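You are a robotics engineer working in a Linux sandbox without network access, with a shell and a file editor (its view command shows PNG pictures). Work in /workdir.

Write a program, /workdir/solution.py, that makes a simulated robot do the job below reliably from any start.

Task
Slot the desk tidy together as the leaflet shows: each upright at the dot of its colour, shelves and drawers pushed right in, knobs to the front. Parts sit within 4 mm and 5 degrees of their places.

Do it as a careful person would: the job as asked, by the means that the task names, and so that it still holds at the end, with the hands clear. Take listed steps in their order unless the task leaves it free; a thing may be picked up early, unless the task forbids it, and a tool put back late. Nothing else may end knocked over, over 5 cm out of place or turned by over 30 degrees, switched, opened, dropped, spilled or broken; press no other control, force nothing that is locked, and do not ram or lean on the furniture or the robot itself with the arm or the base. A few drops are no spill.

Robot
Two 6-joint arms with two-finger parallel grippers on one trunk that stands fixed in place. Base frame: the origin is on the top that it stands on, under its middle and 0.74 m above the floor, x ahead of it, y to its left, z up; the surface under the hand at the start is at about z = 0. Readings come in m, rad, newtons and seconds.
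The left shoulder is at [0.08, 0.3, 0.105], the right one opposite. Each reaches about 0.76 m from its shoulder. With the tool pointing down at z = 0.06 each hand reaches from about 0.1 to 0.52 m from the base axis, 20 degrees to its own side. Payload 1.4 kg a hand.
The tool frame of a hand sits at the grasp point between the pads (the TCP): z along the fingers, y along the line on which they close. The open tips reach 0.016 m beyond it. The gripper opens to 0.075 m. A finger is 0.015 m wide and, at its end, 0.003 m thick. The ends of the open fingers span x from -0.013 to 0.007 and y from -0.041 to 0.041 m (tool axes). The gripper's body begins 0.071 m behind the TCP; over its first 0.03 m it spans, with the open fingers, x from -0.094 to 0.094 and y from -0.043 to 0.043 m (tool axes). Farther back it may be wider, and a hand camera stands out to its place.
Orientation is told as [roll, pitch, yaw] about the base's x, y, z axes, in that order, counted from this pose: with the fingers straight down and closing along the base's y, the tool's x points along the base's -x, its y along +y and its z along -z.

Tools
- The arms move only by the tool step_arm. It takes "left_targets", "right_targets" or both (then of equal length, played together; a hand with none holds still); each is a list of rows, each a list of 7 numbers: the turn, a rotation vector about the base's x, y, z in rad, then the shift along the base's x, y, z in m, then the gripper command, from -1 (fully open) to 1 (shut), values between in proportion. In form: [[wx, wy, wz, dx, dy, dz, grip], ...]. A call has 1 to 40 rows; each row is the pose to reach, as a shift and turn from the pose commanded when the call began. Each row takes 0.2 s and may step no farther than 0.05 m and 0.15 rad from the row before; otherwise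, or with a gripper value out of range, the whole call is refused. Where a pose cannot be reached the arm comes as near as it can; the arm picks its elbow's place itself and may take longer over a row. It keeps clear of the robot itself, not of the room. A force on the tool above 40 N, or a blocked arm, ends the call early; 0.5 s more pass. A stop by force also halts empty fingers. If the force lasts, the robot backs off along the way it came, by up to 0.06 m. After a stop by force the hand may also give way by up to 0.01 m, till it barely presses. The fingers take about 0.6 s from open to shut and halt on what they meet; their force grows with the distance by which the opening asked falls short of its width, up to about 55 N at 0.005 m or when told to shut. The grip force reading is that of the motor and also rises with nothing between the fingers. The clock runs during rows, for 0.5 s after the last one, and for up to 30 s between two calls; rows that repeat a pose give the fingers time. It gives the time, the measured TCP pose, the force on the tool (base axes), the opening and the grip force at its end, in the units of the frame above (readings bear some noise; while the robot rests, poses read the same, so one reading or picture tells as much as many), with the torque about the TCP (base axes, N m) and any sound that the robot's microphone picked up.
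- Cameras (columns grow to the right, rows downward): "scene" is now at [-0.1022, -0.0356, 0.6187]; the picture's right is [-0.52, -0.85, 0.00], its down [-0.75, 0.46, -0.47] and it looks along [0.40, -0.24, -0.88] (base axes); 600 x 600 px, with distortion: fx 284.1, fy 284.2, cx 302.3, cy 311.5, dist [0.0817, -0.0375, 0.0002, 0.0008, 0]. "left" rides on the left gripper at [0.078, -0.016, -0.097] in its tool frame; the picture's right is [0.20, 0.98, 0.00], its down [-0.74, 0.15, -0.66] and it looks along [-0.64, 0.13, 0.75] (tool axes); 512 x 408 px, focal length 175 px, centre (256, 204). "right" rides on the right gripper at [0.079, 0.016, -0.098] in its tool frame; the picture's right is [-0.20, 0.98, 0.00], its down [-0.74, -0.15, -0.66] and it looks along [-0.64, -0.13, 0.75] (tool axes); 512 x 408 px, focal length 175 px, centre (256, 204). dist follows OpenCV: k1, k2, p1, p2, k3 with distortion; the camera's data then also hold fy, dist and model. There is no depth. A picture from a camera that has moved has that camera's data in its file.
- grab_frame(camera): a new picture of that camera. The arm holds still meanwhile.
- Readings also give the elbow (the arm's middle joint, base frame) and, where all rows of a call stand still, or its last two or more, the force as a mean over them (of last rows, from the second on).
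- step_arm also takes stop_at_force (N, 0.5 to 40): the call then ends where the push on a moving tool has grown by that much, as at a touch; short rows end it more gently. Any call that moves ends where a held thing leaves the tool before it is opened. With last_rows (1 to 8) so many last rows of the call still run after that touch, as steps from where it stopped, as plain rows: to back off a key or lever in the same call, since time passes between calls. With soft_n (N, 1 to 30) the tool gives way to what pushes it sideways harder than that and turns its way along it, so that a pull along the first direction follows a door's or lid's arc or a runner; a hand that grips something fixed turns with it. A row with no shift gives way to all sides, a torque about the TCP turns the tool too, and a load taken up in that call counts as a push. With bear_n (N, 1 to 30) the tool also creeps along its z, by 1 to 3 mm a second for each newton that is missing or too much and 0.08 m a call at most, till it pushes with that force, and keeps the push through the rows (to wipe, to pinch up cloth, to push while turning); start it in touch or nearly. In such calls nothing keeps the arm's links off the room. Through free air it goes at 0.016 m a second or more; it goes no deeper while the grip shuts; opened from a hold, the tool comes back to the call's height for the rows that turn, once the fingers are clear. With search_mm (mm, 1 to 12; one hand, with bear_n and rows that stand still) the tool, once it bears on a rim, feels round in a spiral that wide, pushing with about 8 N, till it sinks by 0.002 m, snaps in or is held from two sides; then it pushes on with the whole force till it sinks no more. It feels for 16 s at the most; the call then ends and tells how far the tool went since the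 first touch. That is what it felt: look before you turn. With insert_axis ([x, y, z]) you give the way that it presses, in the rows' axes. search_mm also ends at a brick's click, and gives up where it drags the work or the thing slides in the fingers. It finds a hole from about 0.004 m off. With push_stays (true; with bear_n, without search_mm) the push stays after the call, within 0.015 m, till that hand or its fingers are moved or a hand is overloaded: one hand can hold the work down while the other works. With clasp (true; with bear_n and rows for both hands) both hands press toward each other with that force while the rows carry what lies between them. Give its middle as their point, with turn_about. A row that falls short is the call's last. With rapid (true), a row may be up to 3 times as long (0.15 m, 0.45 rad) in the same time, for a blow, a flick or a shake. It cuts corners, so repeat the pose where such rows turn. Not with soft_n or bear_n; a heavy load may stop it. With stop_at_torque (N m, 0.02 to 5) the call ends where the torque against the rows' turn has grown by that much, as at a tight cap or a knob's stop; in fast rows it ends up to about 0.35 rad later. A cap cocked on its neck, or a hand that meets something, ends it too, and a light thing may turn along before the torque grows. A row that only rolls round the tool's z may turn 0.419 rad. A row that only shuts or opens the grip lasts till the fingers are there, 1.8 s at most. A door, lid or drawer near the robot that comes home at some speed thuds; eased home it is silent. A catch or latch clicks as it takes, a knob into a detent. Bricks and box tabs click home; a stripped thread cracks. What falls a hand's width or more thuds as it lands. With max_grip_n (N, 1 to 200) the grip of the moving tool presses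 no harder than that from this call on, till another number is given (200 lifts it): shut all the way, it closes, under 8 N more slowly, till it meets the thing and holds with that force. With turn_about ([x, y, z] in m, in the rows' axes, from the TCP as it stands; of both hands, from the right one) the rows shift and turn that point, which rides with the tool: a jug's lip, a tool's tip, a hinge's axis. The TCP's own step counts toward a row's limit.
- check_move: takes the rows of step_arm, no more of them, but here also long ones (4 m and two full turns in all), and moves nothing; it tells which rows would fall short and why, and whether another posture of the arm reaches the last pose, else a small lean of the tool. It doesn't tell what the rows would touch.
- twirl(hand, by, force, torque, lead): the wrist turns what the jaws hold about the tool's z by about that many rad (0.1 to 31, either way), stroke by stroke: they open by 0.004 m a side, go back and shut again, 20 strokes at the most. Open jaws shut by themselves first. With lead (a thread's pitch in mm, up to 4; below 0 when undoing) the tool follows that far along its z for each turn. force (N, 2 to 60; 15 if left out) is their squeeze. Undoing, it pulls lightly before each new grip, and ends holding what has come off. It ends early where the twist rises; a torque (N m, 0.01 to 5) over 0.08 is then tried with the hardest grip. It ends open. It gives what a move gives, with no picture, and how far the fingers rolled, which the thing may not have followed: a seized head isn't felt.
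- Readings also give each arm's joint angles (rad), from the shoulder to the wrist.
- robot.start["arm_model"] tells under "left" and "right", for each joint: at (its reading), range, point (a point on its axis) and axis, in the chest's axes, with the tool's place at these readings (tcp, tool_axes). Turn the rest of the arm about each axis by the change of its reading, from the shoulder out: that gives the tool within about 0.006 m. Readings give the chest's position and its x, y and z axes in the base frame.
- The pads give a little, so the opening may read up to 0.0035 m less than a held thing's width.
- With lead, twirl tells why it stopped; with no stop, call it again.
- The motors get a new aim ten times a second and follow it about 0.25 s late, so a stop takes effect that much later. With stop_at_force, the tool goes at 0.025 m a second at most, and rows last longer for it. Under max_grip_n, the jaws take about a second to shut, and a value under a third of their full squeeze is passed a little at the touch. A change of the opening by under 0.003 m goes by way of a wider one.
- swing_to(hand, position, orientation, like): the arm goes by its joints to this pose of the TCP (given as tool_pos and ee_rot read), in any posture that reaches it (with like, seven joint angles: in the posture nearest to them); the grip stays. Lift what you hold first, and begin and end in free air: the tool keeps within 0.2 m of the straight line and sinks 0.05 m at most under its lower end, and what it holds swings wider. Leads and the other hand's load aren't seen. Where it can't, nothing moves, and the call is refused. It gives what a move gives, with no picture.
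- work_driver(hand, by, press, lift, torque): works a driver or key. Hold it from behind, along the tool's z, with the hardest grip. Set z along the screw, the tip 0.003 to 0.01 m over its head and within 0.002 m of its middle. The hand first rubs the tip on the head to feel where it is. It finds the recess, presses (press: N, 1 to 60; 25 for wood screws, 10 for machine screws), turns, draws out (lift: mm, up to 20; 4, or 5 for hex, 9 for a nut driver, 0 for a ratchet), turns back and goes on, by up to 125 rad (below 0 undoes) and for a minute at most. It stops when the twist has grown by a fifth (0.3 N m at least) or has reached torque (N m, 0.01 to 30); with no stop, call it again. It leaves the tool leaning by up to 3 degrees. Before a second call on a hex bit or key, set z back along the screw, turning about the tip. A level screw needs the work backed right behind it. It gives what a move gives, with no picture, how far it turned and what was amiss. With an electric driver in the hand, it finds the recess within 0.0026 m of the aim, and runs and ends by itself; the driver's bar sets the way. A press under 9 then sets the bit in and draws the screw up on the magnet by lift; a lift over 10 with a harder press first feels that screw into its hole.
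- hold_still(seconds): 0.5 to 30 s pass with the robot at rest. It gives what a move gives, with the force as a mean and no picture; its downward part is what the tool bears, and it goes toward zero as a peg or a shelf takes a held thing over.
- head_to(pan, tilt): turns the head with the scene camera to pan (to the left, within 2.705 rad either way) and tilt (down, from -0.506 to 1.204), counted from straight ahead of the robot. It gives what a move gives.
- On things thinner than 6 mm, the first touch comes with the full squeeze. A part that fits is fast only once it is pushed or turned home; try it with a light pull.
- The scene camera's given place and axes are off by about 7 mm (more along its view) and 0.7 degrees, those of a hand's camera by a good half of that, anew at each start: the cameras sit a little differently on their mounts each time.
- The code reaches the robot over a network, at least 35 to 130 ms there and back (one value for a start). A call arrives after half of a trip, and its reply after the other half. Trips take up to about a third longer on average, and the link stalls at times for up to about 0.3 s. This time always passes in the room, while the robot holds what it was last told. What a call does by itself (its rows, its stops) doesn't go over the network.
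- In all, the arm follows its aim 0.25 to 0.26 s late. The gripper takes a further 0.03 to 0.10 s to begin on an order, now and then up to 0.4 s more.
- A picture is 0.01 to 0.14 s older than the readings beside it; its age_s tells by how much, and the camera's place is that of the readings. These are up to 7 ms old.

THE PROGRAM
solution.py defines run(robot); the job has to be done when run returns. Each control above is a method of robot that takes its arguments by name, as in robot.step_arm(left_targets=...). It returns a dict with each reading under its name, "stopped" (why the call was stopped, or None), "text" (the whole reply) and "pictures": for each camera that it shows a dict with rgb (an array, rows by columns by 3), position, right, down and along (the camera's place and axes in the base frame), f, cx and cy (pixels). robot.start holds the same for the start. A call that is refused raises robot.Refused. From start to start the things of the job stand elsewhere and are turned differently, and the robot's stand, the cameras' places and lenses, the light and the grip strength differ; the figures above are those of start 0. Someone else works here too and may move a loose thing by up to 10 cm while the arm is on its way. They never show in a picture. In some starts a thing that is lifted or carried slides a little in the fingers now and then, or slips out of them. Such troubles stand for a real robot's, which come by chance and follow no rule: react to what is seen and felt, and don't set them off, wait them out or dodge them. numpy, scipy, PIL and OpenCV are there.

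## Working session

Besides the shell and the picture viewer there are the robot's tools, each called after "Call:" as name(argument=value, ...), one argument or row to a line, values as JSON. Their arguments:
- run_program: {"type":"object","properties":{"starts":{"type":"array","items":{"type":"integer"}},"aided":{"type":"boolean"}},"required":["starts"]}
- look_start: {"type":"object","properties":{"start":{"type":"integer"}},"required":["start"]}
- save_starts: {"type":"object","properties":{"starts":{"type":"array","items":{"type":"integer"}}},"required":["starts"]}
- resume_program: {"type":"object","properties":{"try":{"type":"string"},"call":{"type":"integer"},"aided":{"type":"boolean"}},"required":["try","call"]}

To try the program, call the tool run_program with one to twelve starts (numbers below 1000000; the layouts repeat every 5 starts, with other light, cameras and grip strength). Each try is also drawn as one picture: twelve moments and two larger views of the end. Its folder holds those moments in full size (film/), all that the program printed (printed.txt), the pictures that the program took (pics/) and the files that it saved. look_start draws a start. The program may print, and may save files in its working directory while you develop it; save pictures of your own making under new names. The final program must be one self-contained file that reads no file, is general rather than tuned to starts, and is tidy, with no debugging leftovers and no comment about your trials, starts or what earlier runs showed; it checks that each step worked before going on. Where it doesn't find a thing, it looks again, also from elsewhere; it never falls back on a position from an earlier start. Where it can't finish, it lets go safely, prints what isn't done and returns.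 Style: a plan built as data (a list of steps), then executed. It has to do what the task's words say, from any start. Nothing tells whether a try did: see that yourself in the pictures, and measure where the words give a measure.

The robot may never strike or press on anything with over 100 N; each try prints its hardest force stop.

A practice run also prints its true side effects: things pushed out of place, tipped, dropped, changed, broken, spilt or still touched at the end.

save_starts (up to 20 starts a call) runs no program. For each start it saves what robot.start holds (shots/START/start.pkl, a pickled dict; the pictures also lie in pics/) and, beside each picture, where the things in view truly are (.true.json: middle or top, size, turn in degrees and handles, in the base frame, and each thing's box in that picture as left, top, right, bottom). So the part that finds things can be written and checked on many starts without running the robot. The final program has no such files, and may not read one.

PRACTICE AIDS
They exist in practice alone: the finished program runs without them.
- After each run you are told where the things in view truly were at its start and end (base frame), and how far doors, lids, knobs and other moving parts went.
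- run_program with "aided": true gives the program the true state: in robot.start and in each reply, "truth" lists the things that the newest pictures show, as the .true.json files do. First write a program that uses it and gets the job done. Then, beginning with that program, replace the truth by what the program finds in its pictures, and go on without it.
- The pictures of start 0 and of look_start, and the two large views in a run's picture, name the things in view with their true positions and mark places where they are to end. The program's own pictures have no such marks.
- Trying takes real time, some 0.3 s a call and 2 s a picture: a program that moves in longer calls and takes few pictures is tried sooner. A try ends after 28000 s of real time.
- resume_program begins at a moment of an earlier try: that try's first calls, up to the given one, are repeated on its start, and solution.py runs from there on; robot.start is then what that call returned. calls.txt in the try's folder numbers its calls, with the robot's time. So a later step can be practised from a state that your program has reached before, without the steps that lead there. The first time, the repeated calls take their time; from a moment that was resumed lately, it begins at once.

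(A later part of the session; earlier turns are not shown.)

```bash
cd /workdir; cat src/j_kinds.py src/k_choose.py
```

```text
# ---------------------------------------------------------------- how each kind of part is held and fitted

@dataclass(frozen=True, eq=False)
class Kind:
    """Lengths are in mm and angles in degrees; poses and points are in the part's own frame.

    end is the middle of the end that goes in first, with x across the part's thickness, y along the end and
    z the way in. half is that end's half size, and depth the way from the slot's mouth to home.
    """

    grips: list
    opening: float
    thickness: float
    lift: float
    end: np.ndarray = None
    half: tuple = (0, 0)
    depth: float = 0
    least_hold: float = 0
    run_up: float = 6
    stand_off: float = 0
    corners: tuple = ((1, 1), (-1, -1), (1, -1), (-1, 1))
    tilt: tuple = (6, 0)
    inset: tuple = (3, 0)
    backing: float = 0
    weigh: float = 0
    touch: tuple = (1.5, 1.5)
    force: float = 1.5
    wiggle: float = 0.7
    push_at: tuple = None
    spare_grips: tuple = ()
    table_rise: float = 0

    @property
    def slides_level(self):
        return abs(self.end[2, 2]) < 0.5


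def end_frame(point, across, way):
    return at(*point) @ frame(np.c_[across, cross(way, across), way])


def plate_grips(*rows):
    """Grips from above on a plate that faces y, looking along it either way: (offset, height, lean)."""
    return [grip_pose((side * x, 0, z), 90 - 90 * side, lean) for x, z, lean in rows for side in (1, -1)]


def tip_grips(y, z, leans):
    """Grips across x, looking along y, told by where the fingertips come."""
    return [grip_pose((0, y, z), 90, lean) @ at(z=-16) for lean in leans]


BASE = Kind([grip_pose((0, -3, 24), facing, lean) for lean in (0, 12, 22, 30, -15) for facing in (90, -90)], 69, 64, 25)
BOARD = Kind(plate_grips(*[(-10, 92, lean) for lean in (12, 0, 25)], *[(-10, 108, lean) for lean in (38, -12, 50)],
                         (-50, 92, 12), (-50, 108, 38)), 24, 6, 26,
             end_frame((0, 0, 6), Y, -Z), (3, 80), 14, 14, tilt=(7, 3), inset=(3, 4), push_at=(0, 0, 124))
BOARD_TOP = replace(BOARD, end=end_frame((0, -3, 116), X, -Y), depth=6, force=1, push_at=(0, 3, 118))
UPRIGHT = Kind([grip_pose((0, y, z), facing, lean) for y, z, facing, lean in (
    (-8, 122, 90, 12), (-8, 124, 90, 0), (-12, 118, 90, 25), (-15, 115, 90, 37), (-20, 110, 90, 50), (-25, 105, 90, 62),
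    (8, 126, -90, 0), (8, 126, -90, 15), (8, 126, -90, 30))], 24, 9, 26,
    end_frame((0, -3, 6), X, -Z), (4.5, 33), 14, 14, stand_off=25, corners=((1, 1), (-1, 1)), tilt=(7, 7), inset=(3, 0), backing=6, wiggle=1.2, push_at=(0, 9, 148))
RAIL = Kind(plate_grips((0, 48, 15), (0, 48, 0), (-10, 42, 15), (0, 48, 30), (0, 48, 45), (0, 50, 55), (-60, 32, 30), (-60, 32, 45)), 24, 6, 26,
            end_frame((0, 0, 14), Y, -Z), (3, 100), 14, 12, run_up=20, tilt=(8, 0), wiggle=0.5, push_at=(0, 0, 66))
PANEL = Kind(plate_grips((0, 56, 28), (-10, 58, 15), (-15, 45, 15), (-15, 45, 30), (-22, 68, 0), (0, 56, 45), (-20, 34, 15)), 22, 6, 26,
             end_frame((0, 0, 0), Y, -Z), (3, 35), 103, 25, run_up=8, corners=((1, 1),), tilt=(1.5, 0), inset=(2, 0), touch=(-1, 0), push_at=(0, 0, 62))
SHELF = Kind(tip_grips(-39, -5, (25, 15, 35, 5, 45)), 72, 57, 22, end_frame((0, 45, 3), -Z, Y), (3, 28.5), 90, 22,
             corners=((1, 1), (-1, 1)), tilt=(7, 0), touch=(3, 1), force=1, wiggle=1.2, push_at=(0, -45, 3), spare_grips=tip_grips(38, -5, (0, -15, 15, -30)), table_rise=7)
DRAWER = Kind(tip_grips(-32, 8, (25, 35, 15, 45, 5)), 68, 49, 22, end_frame((0, 44, 17.5), X, Y), (24.5, 17.5), 89, 34,
              corners=((1, 1), (-1, 1)), tilt=(6, 6), inset=(2, 5), weigh=0.8, touch=(4, 0.6), force=1, push_at=(0, -56, 18),
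              spare_grips=tip_grips(0, 8, (0, 20, -20, 40)))


@dataclass(frozen=True, eq=False)
class Step:
    """One line of the plan: an action, and for a part: which ones would do, their kind and the home in the base."""

    title: str
    action: object
    parts: tuple = ()
    kind: Kind = None
    home: np.ndarray = None

    @cached_property
    def mouth(self):
        """Where the part's leading end enters, in the base's frame."""
        return self.home @ self.kind.end @ at(z=-self.kind.depth)

    def seat(self, depth, corner=(0, 0)):
        """The part's pose in the base at some depth, tilted so that a corner leads."""
        tilt = np.multiply(self.kind.tilt, corner) * DEG
        return self.mouth @ at(z=depth) @ spin(tilt[1], -tilt[0]) @ inverse(self.kind.end)

    def depth_of(self, seat):
        """How far in the middle of the leading end is, for a pose of the part in the base."""
        return (inverse(self.mouth) @ seat @ self.kind.end)[2, 3] / MM


# ---------------------------------------------------------------- choosing hands, grips and places

AMPLE, ENOUGH, SCANT = 0.02, 0.0, -0.04
FARTHEST = 0.45


@dataclass(eq=False)
class Hold:
    """A hand and its grip on a part, and how deep the part can be held in its slot.

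    Once the part is taken, origin is the carrier and seat that it came from, and first_seat its pose in the hand.
    """

    arm: Arm
    part: Thing
    kind: Kind
    grip: np.ndarray
    depth: float = 0
    origin: tuple = None
    first_seat: np.ndarray = None

    @property
    def is_firm(self):
        return abs(self.arm.opening / MM - self.kind.thickness + 0.7) < 2.5


def built_before(bench, step):
    """What stands in the base when a step comes up, in the base's frame."""
    earlier = [(bench.things[done.parts[0]].shape.hull, done.home) for done in FITTINGS[:FITTINGS.index(step)]]
    return [(bench.base.shape.hull, np.eye(4)), *earlier]


@cache
def held_depths(bench, step):
    """For each grip: how far the part can go in before the fingers, opened a little, would meet the tidy."""
    kind, depths = step.kind, np.r_[0:step.kind.depth:2, step.kind.depth]
    skin, found = gripper_skin(kind.thickness + 8), []
    for grip in kind.grips:
        gaps = gaps_to(built_before(bench, step), np.array([apply(step.seat(depth) @ grip, skin) for depth in depths])).min(0)
        found.append(np.r_[-1, depths][np.argmin(np.r_[gaps, 0] > 2.5 * MM)])
    return found


def standing_poses(pose, kind):
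    """The part's poses that the hand has to reach exactly to take it up or put it down."""
    return np.stack([pose, at(z=kind.lift / 2) @ pose], axis=-3)


def fitting_poses(step, depth):
    """The part's seats that the hand has to reach: tilted before the mouth, and as deep as it is held."""
    return np.array([step.seat(-step.kind.run_up, step.kind.corners[0]), step.seat(0), step.seat(depth)])


def room_at(arm, grip, poses):
    return hand_room(arm, poses @ grip).min(-1)


def is_clear(bench, hold, poses, margin, but=()):
    """Whether the open hand stays off everything else at some poses of the part."""
    sweep = Sweep(hold.arm, bench.obstacles([hold.part, *but]), hold.kind.opening * MM)
    return sweep.gaps(hold.arm.link.joints(poses @ hold.grip)).min() > margin


def takings(bench, part, kind, grips, but=()):
    """The room that each hand has with each grip to take a part from where it stands; -1 where it cannot."""
    poses, rooms = standing_poses(part.pose, kind), np.full((2, len(grips)), -1.0)
    for (a, arm), (g, grip) in product(enumerate(bench.arms), enumerate(grips)):
        room = room_at(arm, grip, poses)
        if room > SCANT and is_clear(bench, Hold(arm, part, kind, grip), poses, MM, but):
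            rooms[a, g] = room
    return rooms


def fittings(bench, step, bases):
    """The room that each hand has with each grip to fit a part, for some poses of the base."""
    kind = step.kind
    return np.array([[room_at(arm, grip, bases[:, None] @ fitting_poses(step, depth)) - (depth < kind.least_hold)
                      for grip, depth in zip(kind.grips, held_depths(bench, step))] for arm in bench.arms])


def merit(taking, fitting):
    """How good each hand and grip is (first two axes): its least room, counted less for later grips."""
    rank = np.arange(fitting.shape[1])[:, None] / fitting.shape[1]
    room = np.minimum(np.minimum(taking[..., None], fitting) + 0.02, 0.25)
    return np.minimum(room, room * (1 - 0.3 * rank))


def best_hold(bench, step, parts, least, anywhere=False):
    """The best way to take one of some parts from where it stands (or from anywhere) into its place."""
    kind, options = step.kind, []
    fitting = fittings(bench, step, bench.base.pose[None])
    for part in parts:
        taking = np.ones(fitting.shape[:2]) if anywhere else takings(bench, part, kind, kind.grips)
        options += [(score, Hold(bench.arms[a], part, kind, kind.grips[g], held_depths(bench, step)[g]))
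                    for (a, g, _), score in np.ndenumerate(merit(taking, fitting)) if score > least]
    for score, hold in sorted(options, key=lambda option: -option[0]):
        if is_clear(bench, hold, bench.base.pose @ fitting_poses(step, hold.depth)[:2], 4 * MM):
            debug("hold", step.title, hold.part.name, hold.arm.hand, [g is hold.grip for g in kind.grips].index(True), hold.depth, round(score, 2))
            return hold
    return None


def table_poses(rows):
    """Poses on the table for rows of x, y and heading."""
    poses = np.tile(np.eye(4), (len(rows), 1, 1))
    poses[:, :3, :3], poses[:, :2, 3] = about(2, rows[:, 2]), rows[:, :2]
    return poses


def gaps_round(bench, poses, points, but):
    """How far some points of a thing would stay from all else and from the table's back, for each of some poses."""
    placed = points @ poses[:, :3, :3].transpose(0, 2, 1) + poses[:, None, :3, 3]
    return np.minimum(gaps_to(bench.obstacles(but), placed).min(0), FARTHEST + 0.01 - placed[..., 0].max(1))


WORKING_AREA = Hull(np.r_[grid((-111, 111), (-58, 58), (0, 20)), grid((-105, 105), [-150], (25, 60))] * MM)


def stopovers(bench, part, kind):
    """Free places, as (carrier, seat), where a part can be put down and taken up anew."""
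    if kind is SHELF:
        places = [(bench.things["shelf rest"], at(x, 0, 14)) for x in (-88, 0, 88)]
        places += [(bench.things[name], at(x, y, 20)) for name, y in (("long holder", -33), ("short holder", -28))
                   for x in (-45, 0, 45)]
        return [(carrier, seat) for carrier, seat in places
                if gaps_round(bench, (carrier.pose @ seat)[None], part.shape.hull.dots(0.01), [part, carrier])[0] > 0.015]
    if kind is DRAWER:
        poses = table_poses(grid(np.arange(0.15, 0.42, 0.02), np.arange(-0.6, 0.6, 0.02), np.arange(-135, -44, 22.5) * DEG))
        poses = poses[gaps_round(bench, poses, part.shape.hull.dots(0.02), [part]) > 0.025]
        return [(None, pose) for pose in poses[WORKING_AREA.distance(apply(inverse(bench.base.pose), poses[:, :3, 3])) > 0.07]]
    return []


def best_stopover(bench, step, parts, least):
    """A hold, a carrier and a seat by way of which one of some parts can get to its place."""
    kind, options = step.kind, []
    fitting = fittings(bench, step, bench.base.pose[None])
    for part in parts:
        places = stopovers(bench, part, kind)
        if not places:
            continue
        grips = [at(z=kind.table_rise * (part.carrier is None)) @ grip for grip in (*kind.grips, *kind.spare_grips)]
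        poses = np.array([seat if carrier is None else carrier.pose @ seat for carrier, seat in places])
        there = np.array([[room_at(arm, grip, standing_poses(poses, kind)) for grip in grips] for arm in bench.arms])
        onward = np.minimum(there[:, :len(kind.grips)] - 0.02, fitting + 0.02).max((0, 1))
        score = np.minimum(np.minimum(takings(bench, part, kind, grips)[..., None] + 0.02, there), onward).clip(max=0.25)
        score = np.minimum(score, score * (1 - 0.5 * norm(poses[:, :3, 3] - part.pose[:3, 3])))
        options += [(score[a, g, p], Hold(bench.arms[a], part, kind, grips[g]), places[p], poses[p])
                    for a, g, p in np.argwhere(score > least)]
    for score, hold, place, pose in sorted(options, key=lambda option: -option[0])[:60]:
        with supposing(bench):
            hold.part.put(*place)
            if is_clear(bench, hold, standing_poses(pose, kind), MM) and best_hold(bench, step, [hold.part], least):
                debug("stopover", hold.part.name, hold.arm.hand, round(score, 2), tw(pose))
                return hold, place
    return None


def best_move(bench, step, least):
    """The next move for a step: a hold, and the place of a stopover or None if the part can go straight in."""
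    parts = bench.loose(step.parts)
    hold = best_hold(bench, step, parts, least)
    return (hold, None) if hold else best_stopover(bench, step, parts, least)


@contextmanager
def supposing(bench):
    """Lets things be moved in thought only."""
    before = [(thing, dict(vars(thing))) for thing in bench.things.values()]
    try:
        yield
    finally:
        for thing, state in before:
            vars(thing).update(state)


def fingertip_pushes(bench, step, part, depth, least):
    """Hands and tool poses (in the part's frame) with which the shut fingertips can push it from a depth to home."""
    kind, way, options = step.kind, step.kind.end[:3, 2], []
    seats = np.array([step.seat(depth - 12), step.seat((depth + kind.depth) / 2), step.seat(kind.depth + 1)])
    for facing, lean, roll in product(range(0, 360, 30), range(0, 61, 10), (0, 45, -45, 90, -90)):
        tool = grip_pose(kind.push_at - 5 * Z * kind.slides_level, facing, lean) @ spin(z=roll * DEG) @ at(z=-16)
        tip = apply(tool, grid((-6, 6), (-3, 3), [16]) * MM)
        tool = shift(*way * (np.dot(kind.push_at, way) * MM - (tip @ way).max())) @ tool
        for arm in bench.arms:
            room = room_at(arm, tool, bench.base.pose @ seats)
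            if room > least + 0.04:
                options.append((min(room, 0.2) + 0.15 * tool[:3, 2] @ way - 0.0004 * abs(roll), arm, tool))
    for score, arm, tool in sorted(options, key=lambda option: -option[0]):
        shank = gripper_skin(0)[gripper_skin(0)[:, 2] < 0]
        if part.shape.hull.distance(apply(tool, shank)).min() > -MM and \
                Sweep(arm, bench.obstacles([part]), 0).gaps(arm.link.joints(bench.base.pose @ seats @ tool)).min() > 2 * MM:
            debug("push", arm.hand, round(score, 2), tool[:3, 2], tool[:3, 0])
            yield arm, tool


def rehearse(bench, pose, least):
    """Whether all parts could be fitted with the base at a pose, the hands having some least room."""
    with supposing(bench):
        bench.base.put(None, pose)
        for step in FITTINGS:
            hold, stopover = best_move(bench, step, least) or (None, None)
            if stopover:
                hold = best_hold(bench, step, [hold.part], least, anywhere=True)
            if hold is None:
                debug("rehearsal fails", step.title, tw(pose))
                return False
            hold.part.put(bench.base, step.home)
            if hold.depth < step.kind.depth and not any(fingertip_pushes(bench, step, hold.part, hold.depth, least)):
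                debug("rehearsal fails to push", step.title, tw(pose))
                return False
    return True


def step_scores(bench, poses):
    """For each step and each of some poses of the base: roughly how much room the hands would have."""
    scores, gone = [], [bench.base]
    for step in FITTINGS:
        kind, fitting, parts = step.kind, fittings(bench, step, poses), bench.loose(step.parts)
        taking = np.array([takings(bench, part, kind, [*kind.grips, *kind.spare_grips], gone) for part in parts])
        score = merit(taking[..., :len(kind.grips)].max(0), fitting).max((0, 1))
        if kind.spare_grips:
            share = np.where(taking.max(2).min(0) > 0, 0.6, 0.35)
            score = np.maximum(score, (share[:, None] * fitting.max(1).clip(max=0.3)).max(0) - 0.02)
        scores.append(score)
        gone += parts
    return np.array(scores)


def base_poses(bench, points, margin):
    """Poses between the arms' stands, or near its present one, at which some points of the base stay free."""
    y = bench.base.pose[1, 3]
    poses = table_poses(grid(np.arange(0.22, 0.4, 0.015), np.arange(min(y, -0.15) - 0.1, max(y, 0.15) + 0.1, 0.015),
                             np.arange(-150, -22, 7.5) * DEG))
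    gaps = gaps_round(bench, poses, points, [bench.base])
    return poses[gaps > margin], gaps[gaps > margin]


def carries(bench, poses):
    """For each of some poses: the best hold for carrying the base there, and how good that is."""
    putting = np.array([[room_at(arm, grip, standing_poses(poses, BASE)) for grip in BASE.grips] for arm in bench.arms])
    merits = merit(takings(bench, bench.base, BASE, BASE.grips), putting).reshape(2 * len(BASE.grips), len(poses))
    holds = [Hold(arm, bench.base, BASE, grip) for arm in bench.arms for grip in BASE.grips]
    return [holds[index] for index in merits.argmax(0)], merits.max(0)


def best_base_pose(bench):
    """A free pose for the base at which the hands have most room for all steps."""
    poses, gaps = base_poses(bench, WORKING_AREA.dots(0.02), 0.01)
    scores = step_scores(bench, poses)
    total = scores.min(0) + 0.3 * scores.mean(0) + np.minimum(gaps, 0.03) - 0.03 * (carries(bench, poses)[1] < 0.03)
    total -= 0.15 * np.array([apart(bench.base.pose, pose) for pose in poses])
    best = []
    for index in np.argsort(-total)[:600]:
        if len(best) < 10 and total[index] > -0.1 and all(apart(poses[index], poses[other]) > 0.03 for other in best):
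            best.append(index)
    for least, index in product((AMPLE, ENOUGH), best):
        debug("base pose", tw(poses[index]), round(total[index], 3), round(gaps[index], 3), scores[:, index])
        if rehearse(bench, poses[index], least):
            return poses[index]
    raise Trouble("there is no place for the base at which the hands reach all parts")


def best_carry(bench, goal):
    """A hold on the base and the pose to carry it to: a goal, or else a free one on the way there."""
    poses = np.r_[goal[None], base_poses(bench, bench.base.shape.hull.dots(0.02), 0.02)[0]]
    holds, merits = carries(bench, poses)
    index = np.argmin([apart(pose, goal) for pose in poses] + (merits < 0.03) + 9 * (merits < 0))
    debug("carry", holds[index].arm.hand, round(merits[index], 2), tw(poses[index]))
    if merits[index] < 0:
        raise Trouble("no hand can carry the base")
    return holds[index], poses[index]
```

```bash
cd /workdir; cat src/l_handle.py src/m_tuck.py src/n_run.py
```

```text
# ---------------------------------------------------------------- taking up and putting down

SEATED = ((1, 1, 0.3), (0.7, 0.7, 0.7)), ((4, 4, 1), (2, 2, 3))


def over(hold, clearance):
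    """The tool's pose straight over its grip, with the fingertips some mm above the part."""
    rise = hold.part.shape.bounds[1, 2] - hold.grip[2, 3] + (16 + clearance) * MM
    return hold.arm.link.eased(shift(z=rise) @ hold.part.pose @ hold.grip)


def check_grip(hold):
    if not hold.is_firm:
        debug("grip", hold.arm.opening)
        raise Trouble(f"the {hold.part.name} is not between the fingers")


def refit_held(bench, hold, view):
    """Learns from a picture whether a part has slid down or swung round in the fingers; tells if it was found."""
    arm, part, fits = hold.arm, hold.part, []
    near_finger = [0, 1, 2] if arm.hand == "left" else [3, 4, 5]
    view.blind = view.covered(apply(arm.pose, gripper_lumps(arm.opening)[near_finger + [6, 7]]), 1)
    others = [thing.body for thing in bench.known() if thing is not part]
    taken, closing = arm.pose @ hold.first_seat, arm.pose[:3, 1]
    pads = frame(np.c_[cross(closing, taken[:3, 2]), closing, taken[:3, 2]], apply(arm.pose, 8 * MM * Z))
    for start, shifts, turns, reach in ((part.pose, (0.6, 0.4, 0.6), (0.5, 0.4, 0.5), 4),
                                        (taken @ at(z=-3), (2, 0.4, 5), (0.5, 3, 0.5), 24),
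                                        (taken @ at(z=-5), (3, 0.5, 9), (0.7, 10, 0.7), 44)):
        fit = Fit(view, [(part.shape, start)], freedom(pads, shifts, turns), others, reach, HeldOutline)
        fits.append((fit.quality - 0.02 * len(fits) ** 2, fit.motion @ start))
        debug("  held", part.name, round(fit.quality, 2), fit.count, tw(inverse(pads) @ fits[-1][1] @ inverse(taken) @ pads))
        keep("held", view, [(part.shape, start)], others, fit)
        if len(fits) > 1 and max(quality for quality, _ in fits) > 0.62:
            break
    quality, pose = max(fits, key=lambda entry: entry[0])
    if quality > 0.35:
        part.seat = inverse(arm.pose) @ pose
    return quality > 0.35


def close_in(bench, hold):
    """Brings the open fingers round a part; tells False if that has been moved or the hand cannot get there."""
    arm, part, root, expected = hold.arm, hold.part, hold.part.root, hold.part.pose
    arm.set_fingers(hold.kind.opening * MM)
    bench.reach(arm, over(hold, 35))
    if not bench.sight(arm, root):
        bench.inspect(root)
        return False
    if apart(expected, part.pose) > 0.025:
        return False
    arm.glide(over(hold, 8))
    view = bench.sight(arm, root)
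    if not view or apart(expected, part.pose) > 0.03:
        return False
    if part is not root and not bench.refit(view, part, *SEATED):
        raise Trouble(f"the {part.name} is not in the {root.name}")
    if arm.settle(over(hold, 6), tolerance=1.3 * MM) < 5 * MM:
        arm.glide(part.pose @ hold.grip, 0.005)
        if apart(arm.pose, part.pose @ hold.grip) < 10 * MM:
            return True
        arm.glide(over(hold, 8))
    arm.shun(arm.link.joints(part.pose @ hold.grip))
    return False


def pick(bench, hold):
    """Takes a part up; tells False, with nothing touched, if the hold has to be chosen anew."""
    arm, part, root = hold.arm, hold.part, hold.part.root
    if not close_in(bench, hold):
        return False
    arm.set_fingers(0)
    astray = pose_twist(inverse(arm.pose) @ part.pose @ hold.grip)
    debug("gripped", part.name, tw(twist_pose(astray)), arm.opening)
    hold.origin, hold.first_seat = (part.carrier, part.seat), twist_pose(astray * (1, 0, 1, 0, 1, 0)) @ inverse(hold.grip)
    part.put(arm, hold.first_seat)
    bench.hold = hold
    check_grip(hold)
    lifted = at(z=hold.kind.lift) @ arm.pose
    arm.glide(between(arm.pose, lifted, 0.6), 0.004)
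    arm.settle(arm.link.eased(lifted, 0), tolerance=4 * MM)
    bench.doubt.widen(root, (1, 1, 0.3))
    check_grip(hold)
    if not refit_held(bench, hold, arm.look()):
        raise Trouble(f"the {part.name} does not show in the hand")
    return True


def release(bench, carrier, seat):
    """Opens the fingers round the held part, which now sits in a carrier or on the table, and lifts them clear."""
    hold, bench.hold = bench.hold, None
    arm, part = hold.arm, hold.part
    arm.relax()
    if carrier is None:
        bench.stand(part, seat, 4)
    else:
        part.put(carrier, seat)
    arm.set_fingers(min(hold.kind.thickness + 10, hold.kind.opening) * MM)
    top = apply(part.pose, part.shape.hull.corners)[:, 2].max()
    arm.glide(arm.link.eased(shift(z=max(top + 26 * MM - arm.pose[2, 3], 0)) @ arm.pose), 0.006)


def set_down(bench, carrier, seat):
    """Puts the held part down in a carrier or on the table, feeling round a little if it stays up."""
    hold = bench.hold
    arm, part = hold.arm, hold.part

    def tool(x=0, y=0, z=0):
        return at(x, y, z) @ (seat if carrier is None else carrier.pose @ seat) @ inverse(part.seat)

    bench.reach(arm, tool(z=hold.kind.lift))
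    check_grip(hold)
    view = arm.look()
    if carrier is not None:
        bench.find(arm, view, carrier)
    refit_held(bench, hold, view)
    for x, y in ((0, 0), (1, 1), (-1, -1), (1, -1), (-1, 1)):
        arm.settle(arm.link.eased(tool(x, y, hold.kind.lift - 5)), tolerance=2 * MM)
        arm.glide(tool(x, y, -4), 0.003)
        if (arm.pose - tool())[2, 3] < 9 * MM:
            break
    release(bench, carrier, seat)
    bench.sight(arm, part.root)


def place_base(bench, step):
    """Carries the base to where the hands have room for all steps."""
    for _ in range(4):
        goal = best_base_pose(bench)
        hold, pose = best_carry(bench, goal)
        if pick(bench, hold):
            set_down(bench, None, pose)
            if apart(pose, goal) < 0.02 and rehearse(bench, bench.base.pose, SCANT / 2):
                return
    raise Trouble("the base cannot be brought within reach")


def fetch(bench, step):
    """Takes up a part for a step, by way of another place if no hand can take it straight to the tidy."""
    for _ in range(8):
        hold, stopover = best_move(bench, step, ENOUGH) or best_move(bench, step, SCANT) or (None, None)
        if hold is None:
            raise Trouble(f"no hand can bring the {step.parts[0]} to its place")
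        if pick(bench, hold):
            if stopover is None:
                return
            set_down(bench, *stopover)
    raise Trouble(f"the {step.parts[0]} cannot be taken up")


# ---------------------------------------------------------------- fitting a part

class Tuck:
    """Works the held part into its slot, tilted so that one corner goes in first and finds the walls.

    The state tells where that corner is from its place at the mouth (u across, v along, w inward; mm), how the
    part is turned about it (degrees), and how it pushes (N). u and v count toward the walls at that corner.
    """

    def __init__(self, bench, step, corner, offset):
        self.bench, self.hold, self.step, self.kind = bench, bench.hold, step, step.kind
        self.signs = np.array([*corner, 1])
        self.turn_signs = np.array([corner[1], -corner[0], -corner[0] * corner[1]]) * DEG
        self.corner = at(*np.multiply(self.kind.half, corner))
        self.state = dict(u=-self.kind.inset[0], v=offset - self.kind.inset[1], w=-self.kind.run_up,
                          skew=self.kind.tilt[1], tilt=self.kind.tilt[0], yaw=0, push_u=0, push_v=0, push_w=0)

    @property
    def mouth(self):
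        return self.bench.base.pose @ self.step.mouth @ self.corner

    @property
    def measured(self):
        twist = pose_twist(inverse(self.mouth) @ self.hold.part.pose @ self.kind.end @ self.corner)
        return np.r_[twist[:3] * self.signs / MM, twist[3:] / self.turn_signs]

    @property
    def depth(self):
        return self.step.depth_of(inverse(self.bench.base.pose) @ self.hold.part.pose)

    def is_astray(self, slack=0):
        """Whether the leading corner is so far aside that it cannot be in the slot."""
        u, v, w = self.measured[:3]
        return abs(u) > 4.5 + slack or (abs(v) > 6.5 + slack and w > 9)

    def tool(self, values):
        pose = twist_pose(np.r_[values[:3] * self.signs * MM, values[3:6] * self.turn_signs])
        return self.mouth @ pose @ inverse(self.hold.part.seat @ self.kind.end @ self.corner)

    def values(self, **changes):
        return np.array(list({**self.state, **changes}.values()), float)

    def look(self, play):
        """Finds the base and the held part in a new picture; tells whether the base showed."""
        view = self.bench.sight(self.hold.arm, self.bench.base, play)
        check_grip(self.hold)
        if view:
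            refit_held(self.bench, self.hold, view)
        return bool(view)

    def approach(self):
        """Brings the part near its slot, following the base if that has been moved."""
        for _ in range(3):
            expected = self.bench.base.pose
            near = self.values(v=self.state["v"] + self.kind.stand_off, w=self.state["w"] - 12)
            self.bench.reach(self.hold.arm, self.tool(near))
            if not self.look(1):
                break
            if apart(expected, self.bench.base.pose) < 0.03:
                return
        raise Trouble("the base is not under the hand")

    def hover(self):
        arm, lead = self.hold.arm, self.hold.part.seat @ self.kind.end @ self.corner
        for back in (4, 0):
            pose = arm.link.eased(self.tool(self.values(w=self.state["w"] - back)), -0.03)
            arm.settle(pose, lead[:3, 3], (1 + back / 2) * MM)
            if not self.look(1):
                raise Trouble("the base does not show under the hand")
        arm.settle(self.tool(self.values()), lead[:3, 3])
        peek(self, "hover", 1)

    def anchor(self, axes):
        """Takes the corner's place along some axes to be where it is."""
        self.state.update({axis: value for axis, value in zip("uvw", self.measured) if axis in axes})

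    def go(self, rows, at_corner=True, wiggle=(0, 0, 0, 0, 0, 0), **changes):
        """Goes to a changed state in some rows, pushing at the corner or at the middle of the end."""
        path = np.linspace(self.values(), self.values(**changes), rows + 1)
        path[:, :6] += np.sin(np.outer(np.linspace(0, 2 * np.pi, rows + 1), (1, 2, 1, 1, 2, 1))) * wiggle
        self.state.update(changes)
        point = self.hold.part.seat @ self.kind.end @ (self.corner if at_corner else np.eye(4))
        self.hold.arm.press([self.tool(values) for values in path], point[:3, 3],
                            (path[:, 6:] * self.signs) @ self.mouth[:3, :3].T)

    def lifting(self, push_u, push_v):
        """By how many newtons a sideways push at the corner takes it off the mouth, the joints being soft."""
        arm, point = self.hold.arm, (self.hold.part.seat @ self.kind.end @ self.corner)[:3, 3]
        levers = (self.mouth[:3, :3] * self.signs).T @ arm.link.levers(arm.joints, point)
        giving = levers / STIFFNESS @ levers[2]
        return max(-giving[:2] @ (push_u, push_v) / giving[2], 0)

    def catch(self):
        """Slides the leading corner over the mouth until it meets the slot's side; tells whether it sank in."""
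        kind = self.kind
        if kind.backing:
            self.go(4, v=self.state["v"] - kind.backing)
        self.go(2 + int(kind.run_up / 2), w=kind.touch[0])
        peek(self, "touch")
        self.go(2, push_w=kind.touch[1])
        for _ in range(2):
            if (short := kind.touch[0] - self.measured[2]) > 3:
                self.go(3, w=self.state["w"] + short - 1.5)
                peek(self, "lower")
        self.go(8, u=0.5, v=0 if kind.weigh else self.state["v"], push_u=1.5, push_v=kind.weigh,
                push_w=kind.touch[1] + self.lifting(1.5, kind.weigh) * (kind.touch[1] > 0))
        peek(self, "slide")
        if self.is_astray(2):
            return False
        self.anchor("uvw" if kind.weigh else "uw")
        self.go(6, tilt=1.5, w=self.state["w"] + 4, push_u=0.5, push_v=kind.weigh / 2, push_w=kind.force)
        peek(self, "untilt")
        for _ in range(2):
            if self.measured[2] < 6:
                self.anchor("w")
                self.go(8, wiggle=(0, not kind.tilt[1], 0, 0, 0.5, kind.wiggle), w=self.state["w"] + 4)
                peek(self, "sink")
        return self.measured[2] > 2.5

    def sweep(self):
        """Takes the far corner off the rim and lets the leading one slide to the slot's end."""
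        self.anchor("uvw")
        self.go(3, w=max(self.state["w"] - 2.5, 3), skew=self.kind.tilt[1], push_u=0.3, push_w=0)
        peek(self, "lift")
        self.go(8, wiggle=(0, 0, 0, 0, 0, self.kind.wiggle / 2), v=max(self.state["v"], 0) + 1, push_v=1.0)
        peek(self, "sweep")

    def work_in(self):
        """Pushes the part on as deep as it is to be held, rocking it where it sticks."""
        kind, goal, stalls = self.kind, self.hold.depth, 0
        while stalls < 3:
            before = self.depth
            self.anchor("uvw")
            w = min(self.state["w"] + max(3.5, 0.3 * self.state["w"]), goal + 2)
            skew = kind.tilt[1] * np.interp(w, (4.5, 8, 14), (1, 0.55, 0))
            rock = np.array((0, 0.5 * (skew == 0), 0, 0.3, 0.4, kind.wiggle)) * (0.7 + 0.5 * stalls)
            self.go(8, False, rock, w=w, skew=skew, tilt=0, push_u=0, push_v=0.8 * (skew > 0),
                    push_w=kind.force * (1 + 0.5 * stalls))
            peek(self, "work in")
            if self.depth > goal - 1 or self.is_astray(1.5):
                return
            stalls = stalls + 1 if self.depth < before + 1 else 0

    def enter(self):
        """Tells whether the part went in, and shows in its slot deep enough to be let go."""
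        if not self.catch():
            return False
        for _ in range(2):
            if self.kind.tilt[1] and not self.kind.weigh and self.depth < 10:
                self.sweep()
            self.work_in()
            self.look(3)
            peek(self, "check", 0)
            if self.is_astray() or self.measured[2] < 2.5:
                break
            if self.depth > self.kind.least_hold - 3.5:
                return True
        return False

    def back_out(self):
        arm, way = self.hold.arm, max(self.measured[2], 0) + self.kind.run_up + 4
        arm.relax()
        arm.glide(arm.link.eased(shift(*self.mouth[:3, 2] * -way * MM) @ arm.pose, -0.03), 0.003)
        self.bench.doubt.widen(self.bench.base, (2, 2, 0.7))


def tuck_in(bench, step):
    """Brings the held part to its slot and in, trying other corners as needed, and lets it go."""
    kind, hold = step.kind, bench.hold
    corners = [corner for corner in kind.corners if
               hand_room(hold.arm, bench.base.pose @ step.seat(-kind.run_up - 4, corner) @ inverse(hold.part.seat)) > -0.02]
    tucks = [Tuck(bench, step, *choice) for choice in zip(cycle(corners or kind.corners), (0, 0, -1, 1, 1, -1, 0, 0))]
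    tucks[0].approach()
    for tuck in tucks:
        debug("== tuck", hold.part.name, tucks.index(tuck), tuck.signs)
        try:
            tuck.hover()
            if tuck.enter():
                break
        except Trouble:
            debug("tuck trouble", sys.exc_info()[1])
            check_grip(hold)
        tuck.back_out()
    else:
        hold.arm.shun(hold.arm.link.joints(bench.base.pose @ step.seat(0) @ hold.grip))
        raise Trouble(f"the {hold.part.name} does not go in")
    bench.fitted[step] = hold.part
    release(bench, bench.base, step.seat(min(tuck.depth, kind.depth)))


def depth_in_picture(bench, view, step):
    """The share that is found of those edges of a fitted part that tell its depth, and the depth that suits best."""
    kind, part, base, found = step.kind, bench.fitted[step], bench.base.pose, [(0.0, 0.0)]
    others = [thing.body for thing in bench.known() if thing is not part]
    onward = shift(*(inverse(view.pose) @ base @ step.mouth)[:3, 2] * MM)
    for start in np.arange(kind.depth, kind.least_hold - 14, -5):
        pose = base @ step.seat(start)
        fit = Fit(view, [(part.shape, pose)], freedom(pose @ kind.end, (0.5, 0.5, 2), (0.8, 0.8, 0.4)), others, 4, ShadedOutline)
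        if fit.count:
            telling = fit.outline.weight * np.minimum(np.abs(fit.outline.travel(onward)) / 0.35, 1)
            depth = step.depth_of(inverse(base) @ fit.motion @ pose)
            likelihood = np.interp(abs(depth - step.depth_of(part.seat)), (3, 5, 10, 16), (0.04, 0, 0, -0.1))
            found.append((fit.match @ telling / (telling.sum() + 2) + likelihood, depth))
    keep("depth", view, [(part.shape, base @ step.home)], others)
    debug("seen", part.name, "believed", round(step.depth_of(part.seat) - kind.depth, 1), [(round(q, 2), round(d - kind.depth, 1)) for q, d in sorted(found)[:-5:-1]])
    return max(found)


def measure_depth(bench, step, first_view):
    """Looks from the front how deep a fitted part sits, from several places if need be."""
    kind, part = step.kind, bench.fitted[step]
    front = bench.viewpoints(apply(part.pose, np.multiply(kind.push_at, MM)), 0, heading(bench.base.pose) + np.pi / 2,
                             15 if kind.slides_level else 40)
    for arm, pose in islice(cycle(islice(front, 3)), first_view, first_view + 3):
        bench.reach(arm, pose)
        view = bench.sight(arm, bench.base)
        quality, depth = depth_in_picture(bench, view, step) if view else (0, 0)
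        if quality > 0.33:
            part.seat = step.seat(min(depth, kind.depth))
            return depth
    raise Trouble(f"the {part.name} does not show in the tidy")


def push_on(bench, step, goal, force):
    """Pushes a fitted part toward a depth with shaking fingertips, never far ahead of it; gives the depth they reach."""
    kind, part, base = step.kind, bench.fitted[step], bench.base
    start = step.depth_of(part.seat)
    arm, tool = next(fingertip_pushes(bench, step, part, start, SCANT), (None, None))
    if arm is None:
        raise Trouble(f"the fingers cannot get at the {part.name}")
    tips = inverse(kind.end) @ tool @ at(z=16)

    def reached():
        return (apply(inverse(base.pose @ step.mouth) @ arm.pose, 16 * MM * Z) - tips[:3, 3])[2] / MM

    arm.set_fingers(0)
    bench.reach(arm, base.pose @ step.seat(start - 12) @ tool)
    bench.sight(arm, base)
    arm.settle(base.pose @ step.seat(start - 5) @ tool, tolerance=1.3 * MM)
    mouth, phase, stalls = base.pose @ step.mouth, np.linspace(0, 2 * np.pi, 9), 0
    while stalls < 2 and (depth := reached()) < goal + 0.5:
        shake = (0.6 + stalls) * np.c_[np.sin(2 * phase), np.sin(phase)]
        poses = [mouth @ at(*place) @ tips @ at(z=-16) for place in np.c_[shake, np.linspace(depth, min(depth + 9, goal), 9)]]
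        arm.press(poses, 16 * MM * Z, [mouth[:3, 2] * force] * 9)
        stalls = stalls + 1 if reached() < depth + 2 else 0
        peek_push(bench, arm, step, reached())
    part.seat = step.seat(np.clip(reached(), start, kind.depth))
    bench.doubt.widen(base, (2, 2, 0.7))
    bench.sight(arm, base, 3)
    depth = reached()
    debug("pushed", part.name, round(start - kind.depth, 1), round(depth - kind.depth, 1), arm.force)
    arm.relax()
    arm.glide(arm.link.eased(base.pose @ step.seat(depth - 20) @ tool), 0.005)
    return depth


def push_home(bench, step):
    """Makes sure that a fitted part is right in, pushing harder as needed.

    Each time that the fingertips get all the way, a picture that shows the part a little short counts for less.
    """
    kind, slack = step.kind, 2.2
    for turn_number, (beyond, force) in enumerate(((-0.5, 0.3), (1, 0.6), (2, 1), (3, 1.5), (4, 2))):
        if measure_depth(bench, step, turn_number) > kind.depth - slack:
            return
        if push_on(bench, step, kind.depth + beyond, force * kind.force) > kind.depth - 1.5:
            slack += 5
    raise Trouble(f"the {bench.fitted[step].name} does not go right in")


def fit_part(bench, step):
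    bench.glance()
    if step not in bench.fitted:
        if bench.hold is None:
            fetch(bench, step)
        tuck_in(bench, step)
    push_home(bench, step)
    bench.stand_back()


def check_slides(bench, step):
    """Sees that no shelf or drawer has crept out again."""
    for done in FITTINGS:
        if done.kind.slides_level:
            push_home(bench, done)


def right_board(bench, step):
    """Presses the back board's top to the uprights: it leans once the top shelf has been pushed against it."""
    kind, top_shelf = step.kind, [done for done in FITTINGS if done.kind is SHELF][-1]
    board = bench.fitted[step] = bench.things["back board"]
    for turn_number in range(3):
        board.seat = step.seat(kind.depth - 4)
        push_on(bench, step, kind.depth + turn_number, kind.force / 2)
        board.seat = step.home
        if measure_depth(bench, top_shelf, turn_number) < SHELF.depth + 2.7:
            return bench.stand_back()
    raise Trouble("the back board stays leaning")


# ---------------------------------------------------------------- the plan

def fitting(title, parts, kind, home):
    return Step(title, fit_part, parts, kind, home)


FITTINGS = [
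    fitting("stand the back board in the base", ("back board",), BOARD, at(y=BOARD_Y)),
    *[fitting(f"stand the {colour} upright at its dot", (colour + " upright",), UPRIGHT, at(x)) for colour, x in SLOT_X.items()],
    fitting("slot the panda rail over the uprights", ("panda rail",), RAIL, at(0, RAIL_Y, 120)),
    fitting("slide the lemon panel down the middle", ("lemon panel",), PANEL, at(0, PANEL_Y, 20)),
    fitting("push in the left shelf", SHELVES, SHELF, at(-66.5, -3, SHELF_LEVELS[0] + 0.3)),
    fitting("push in the lower right shelf", SHELVES, SHELF, at(66.5, -3, SHELF_LEVELS[0] + 0.3)),
    fitting("push in the upper right shelf", SHELVES, SHELF, at(66.5, -3, SHELF_LEVELS[1] + 0.3)),
    fitting("push in the pink drawer", ("pink drawer",), DRAWER, at(-66.5, -3, 20)),
    fitting("push in the mint drawer", ("mint drawer",), DRAWER, at(66.5, -3, 20)),
    fitting("push in the purple drawer", ("purple drawer",), DRAWER, at(66.5, -3, SHELF_LEVELS[0] + 6.1)),
]

PLAN = [
    Step("find the parts", survey),
    Step("set the base down within reach", place_base),
    *FITTINGS,
    Step("check the shelves and drawers", check_slides),
    Step("press the back board upright", right_board, kind=BOARD_TOP, home=at(y=BOARD_Y)),
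]


# ---------------------------------------------------------------- carrying it out

def seek(bench, part):
    """Finds a part that has left the fingers: where it came from, or else standing on the table."""
    if part.carrier is not None:
        with suppress(Trouble):
            return bench.inspect(part.root, lambda view: bench.refit(view, part, *SEATED))
        bench.stand(part, part.pose, 60)
    bench.stand_back()
    bench.glance(anywhere=True)
    return bench.inspect(part)


def recover(bench, step):
    """After trouble: gets hands and things into a state from which a step can begin anew."""
    hold = bench.hold
    if hold is not None and not hold.is_firm:
        release(bench, *hold.origin)
        seek(bench, hold.part)
    elif hold is not None and hold.kind in (BASE, SHELF, DRAWER):
        set_down(bench, *hold.origin)
    bench.stand_back()
    if step is FITTINGS[0] and bench.hold is None and not bench.fitted:
        place_base(bench, step)


def attempt(bench, step):
    for tries_left in (2, 1, 0):
        try:
            return step.action(bench, step)
        except Trouble as trouble:
            if not tries_left:
                raise
            print(f"Trying again to {step.title}: {trouble}.")
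            debug("TROUBLE", trouble)
            recover(bench, step)


def let_go(bench):
    """Puts back what a hand still holds, and takes both hands clear."""
    with suppress(Trouble):
        if bench.hold is not None:
            (set_down if bench.hold.is_firm else release)(bench, *bench.hold.origin)
    for arm in bench.arms:
        with suppress(Trouble):
            bench.park(arm)


def run(robot):
    bench = Bench(robot)
    for number, step in enumerate(PLAN):
        try:
            debug("STEP", number, step.title, checkpoint(bench, number))
            attempt(bench, step)
        except Trouble as trouble:
            let_go(bench)
            print(f"Stopped: {trouble}. Not done:", "; ".join(step.title for step in PLAN[number:]))
            return
    print("The desk tidy is together.")
```

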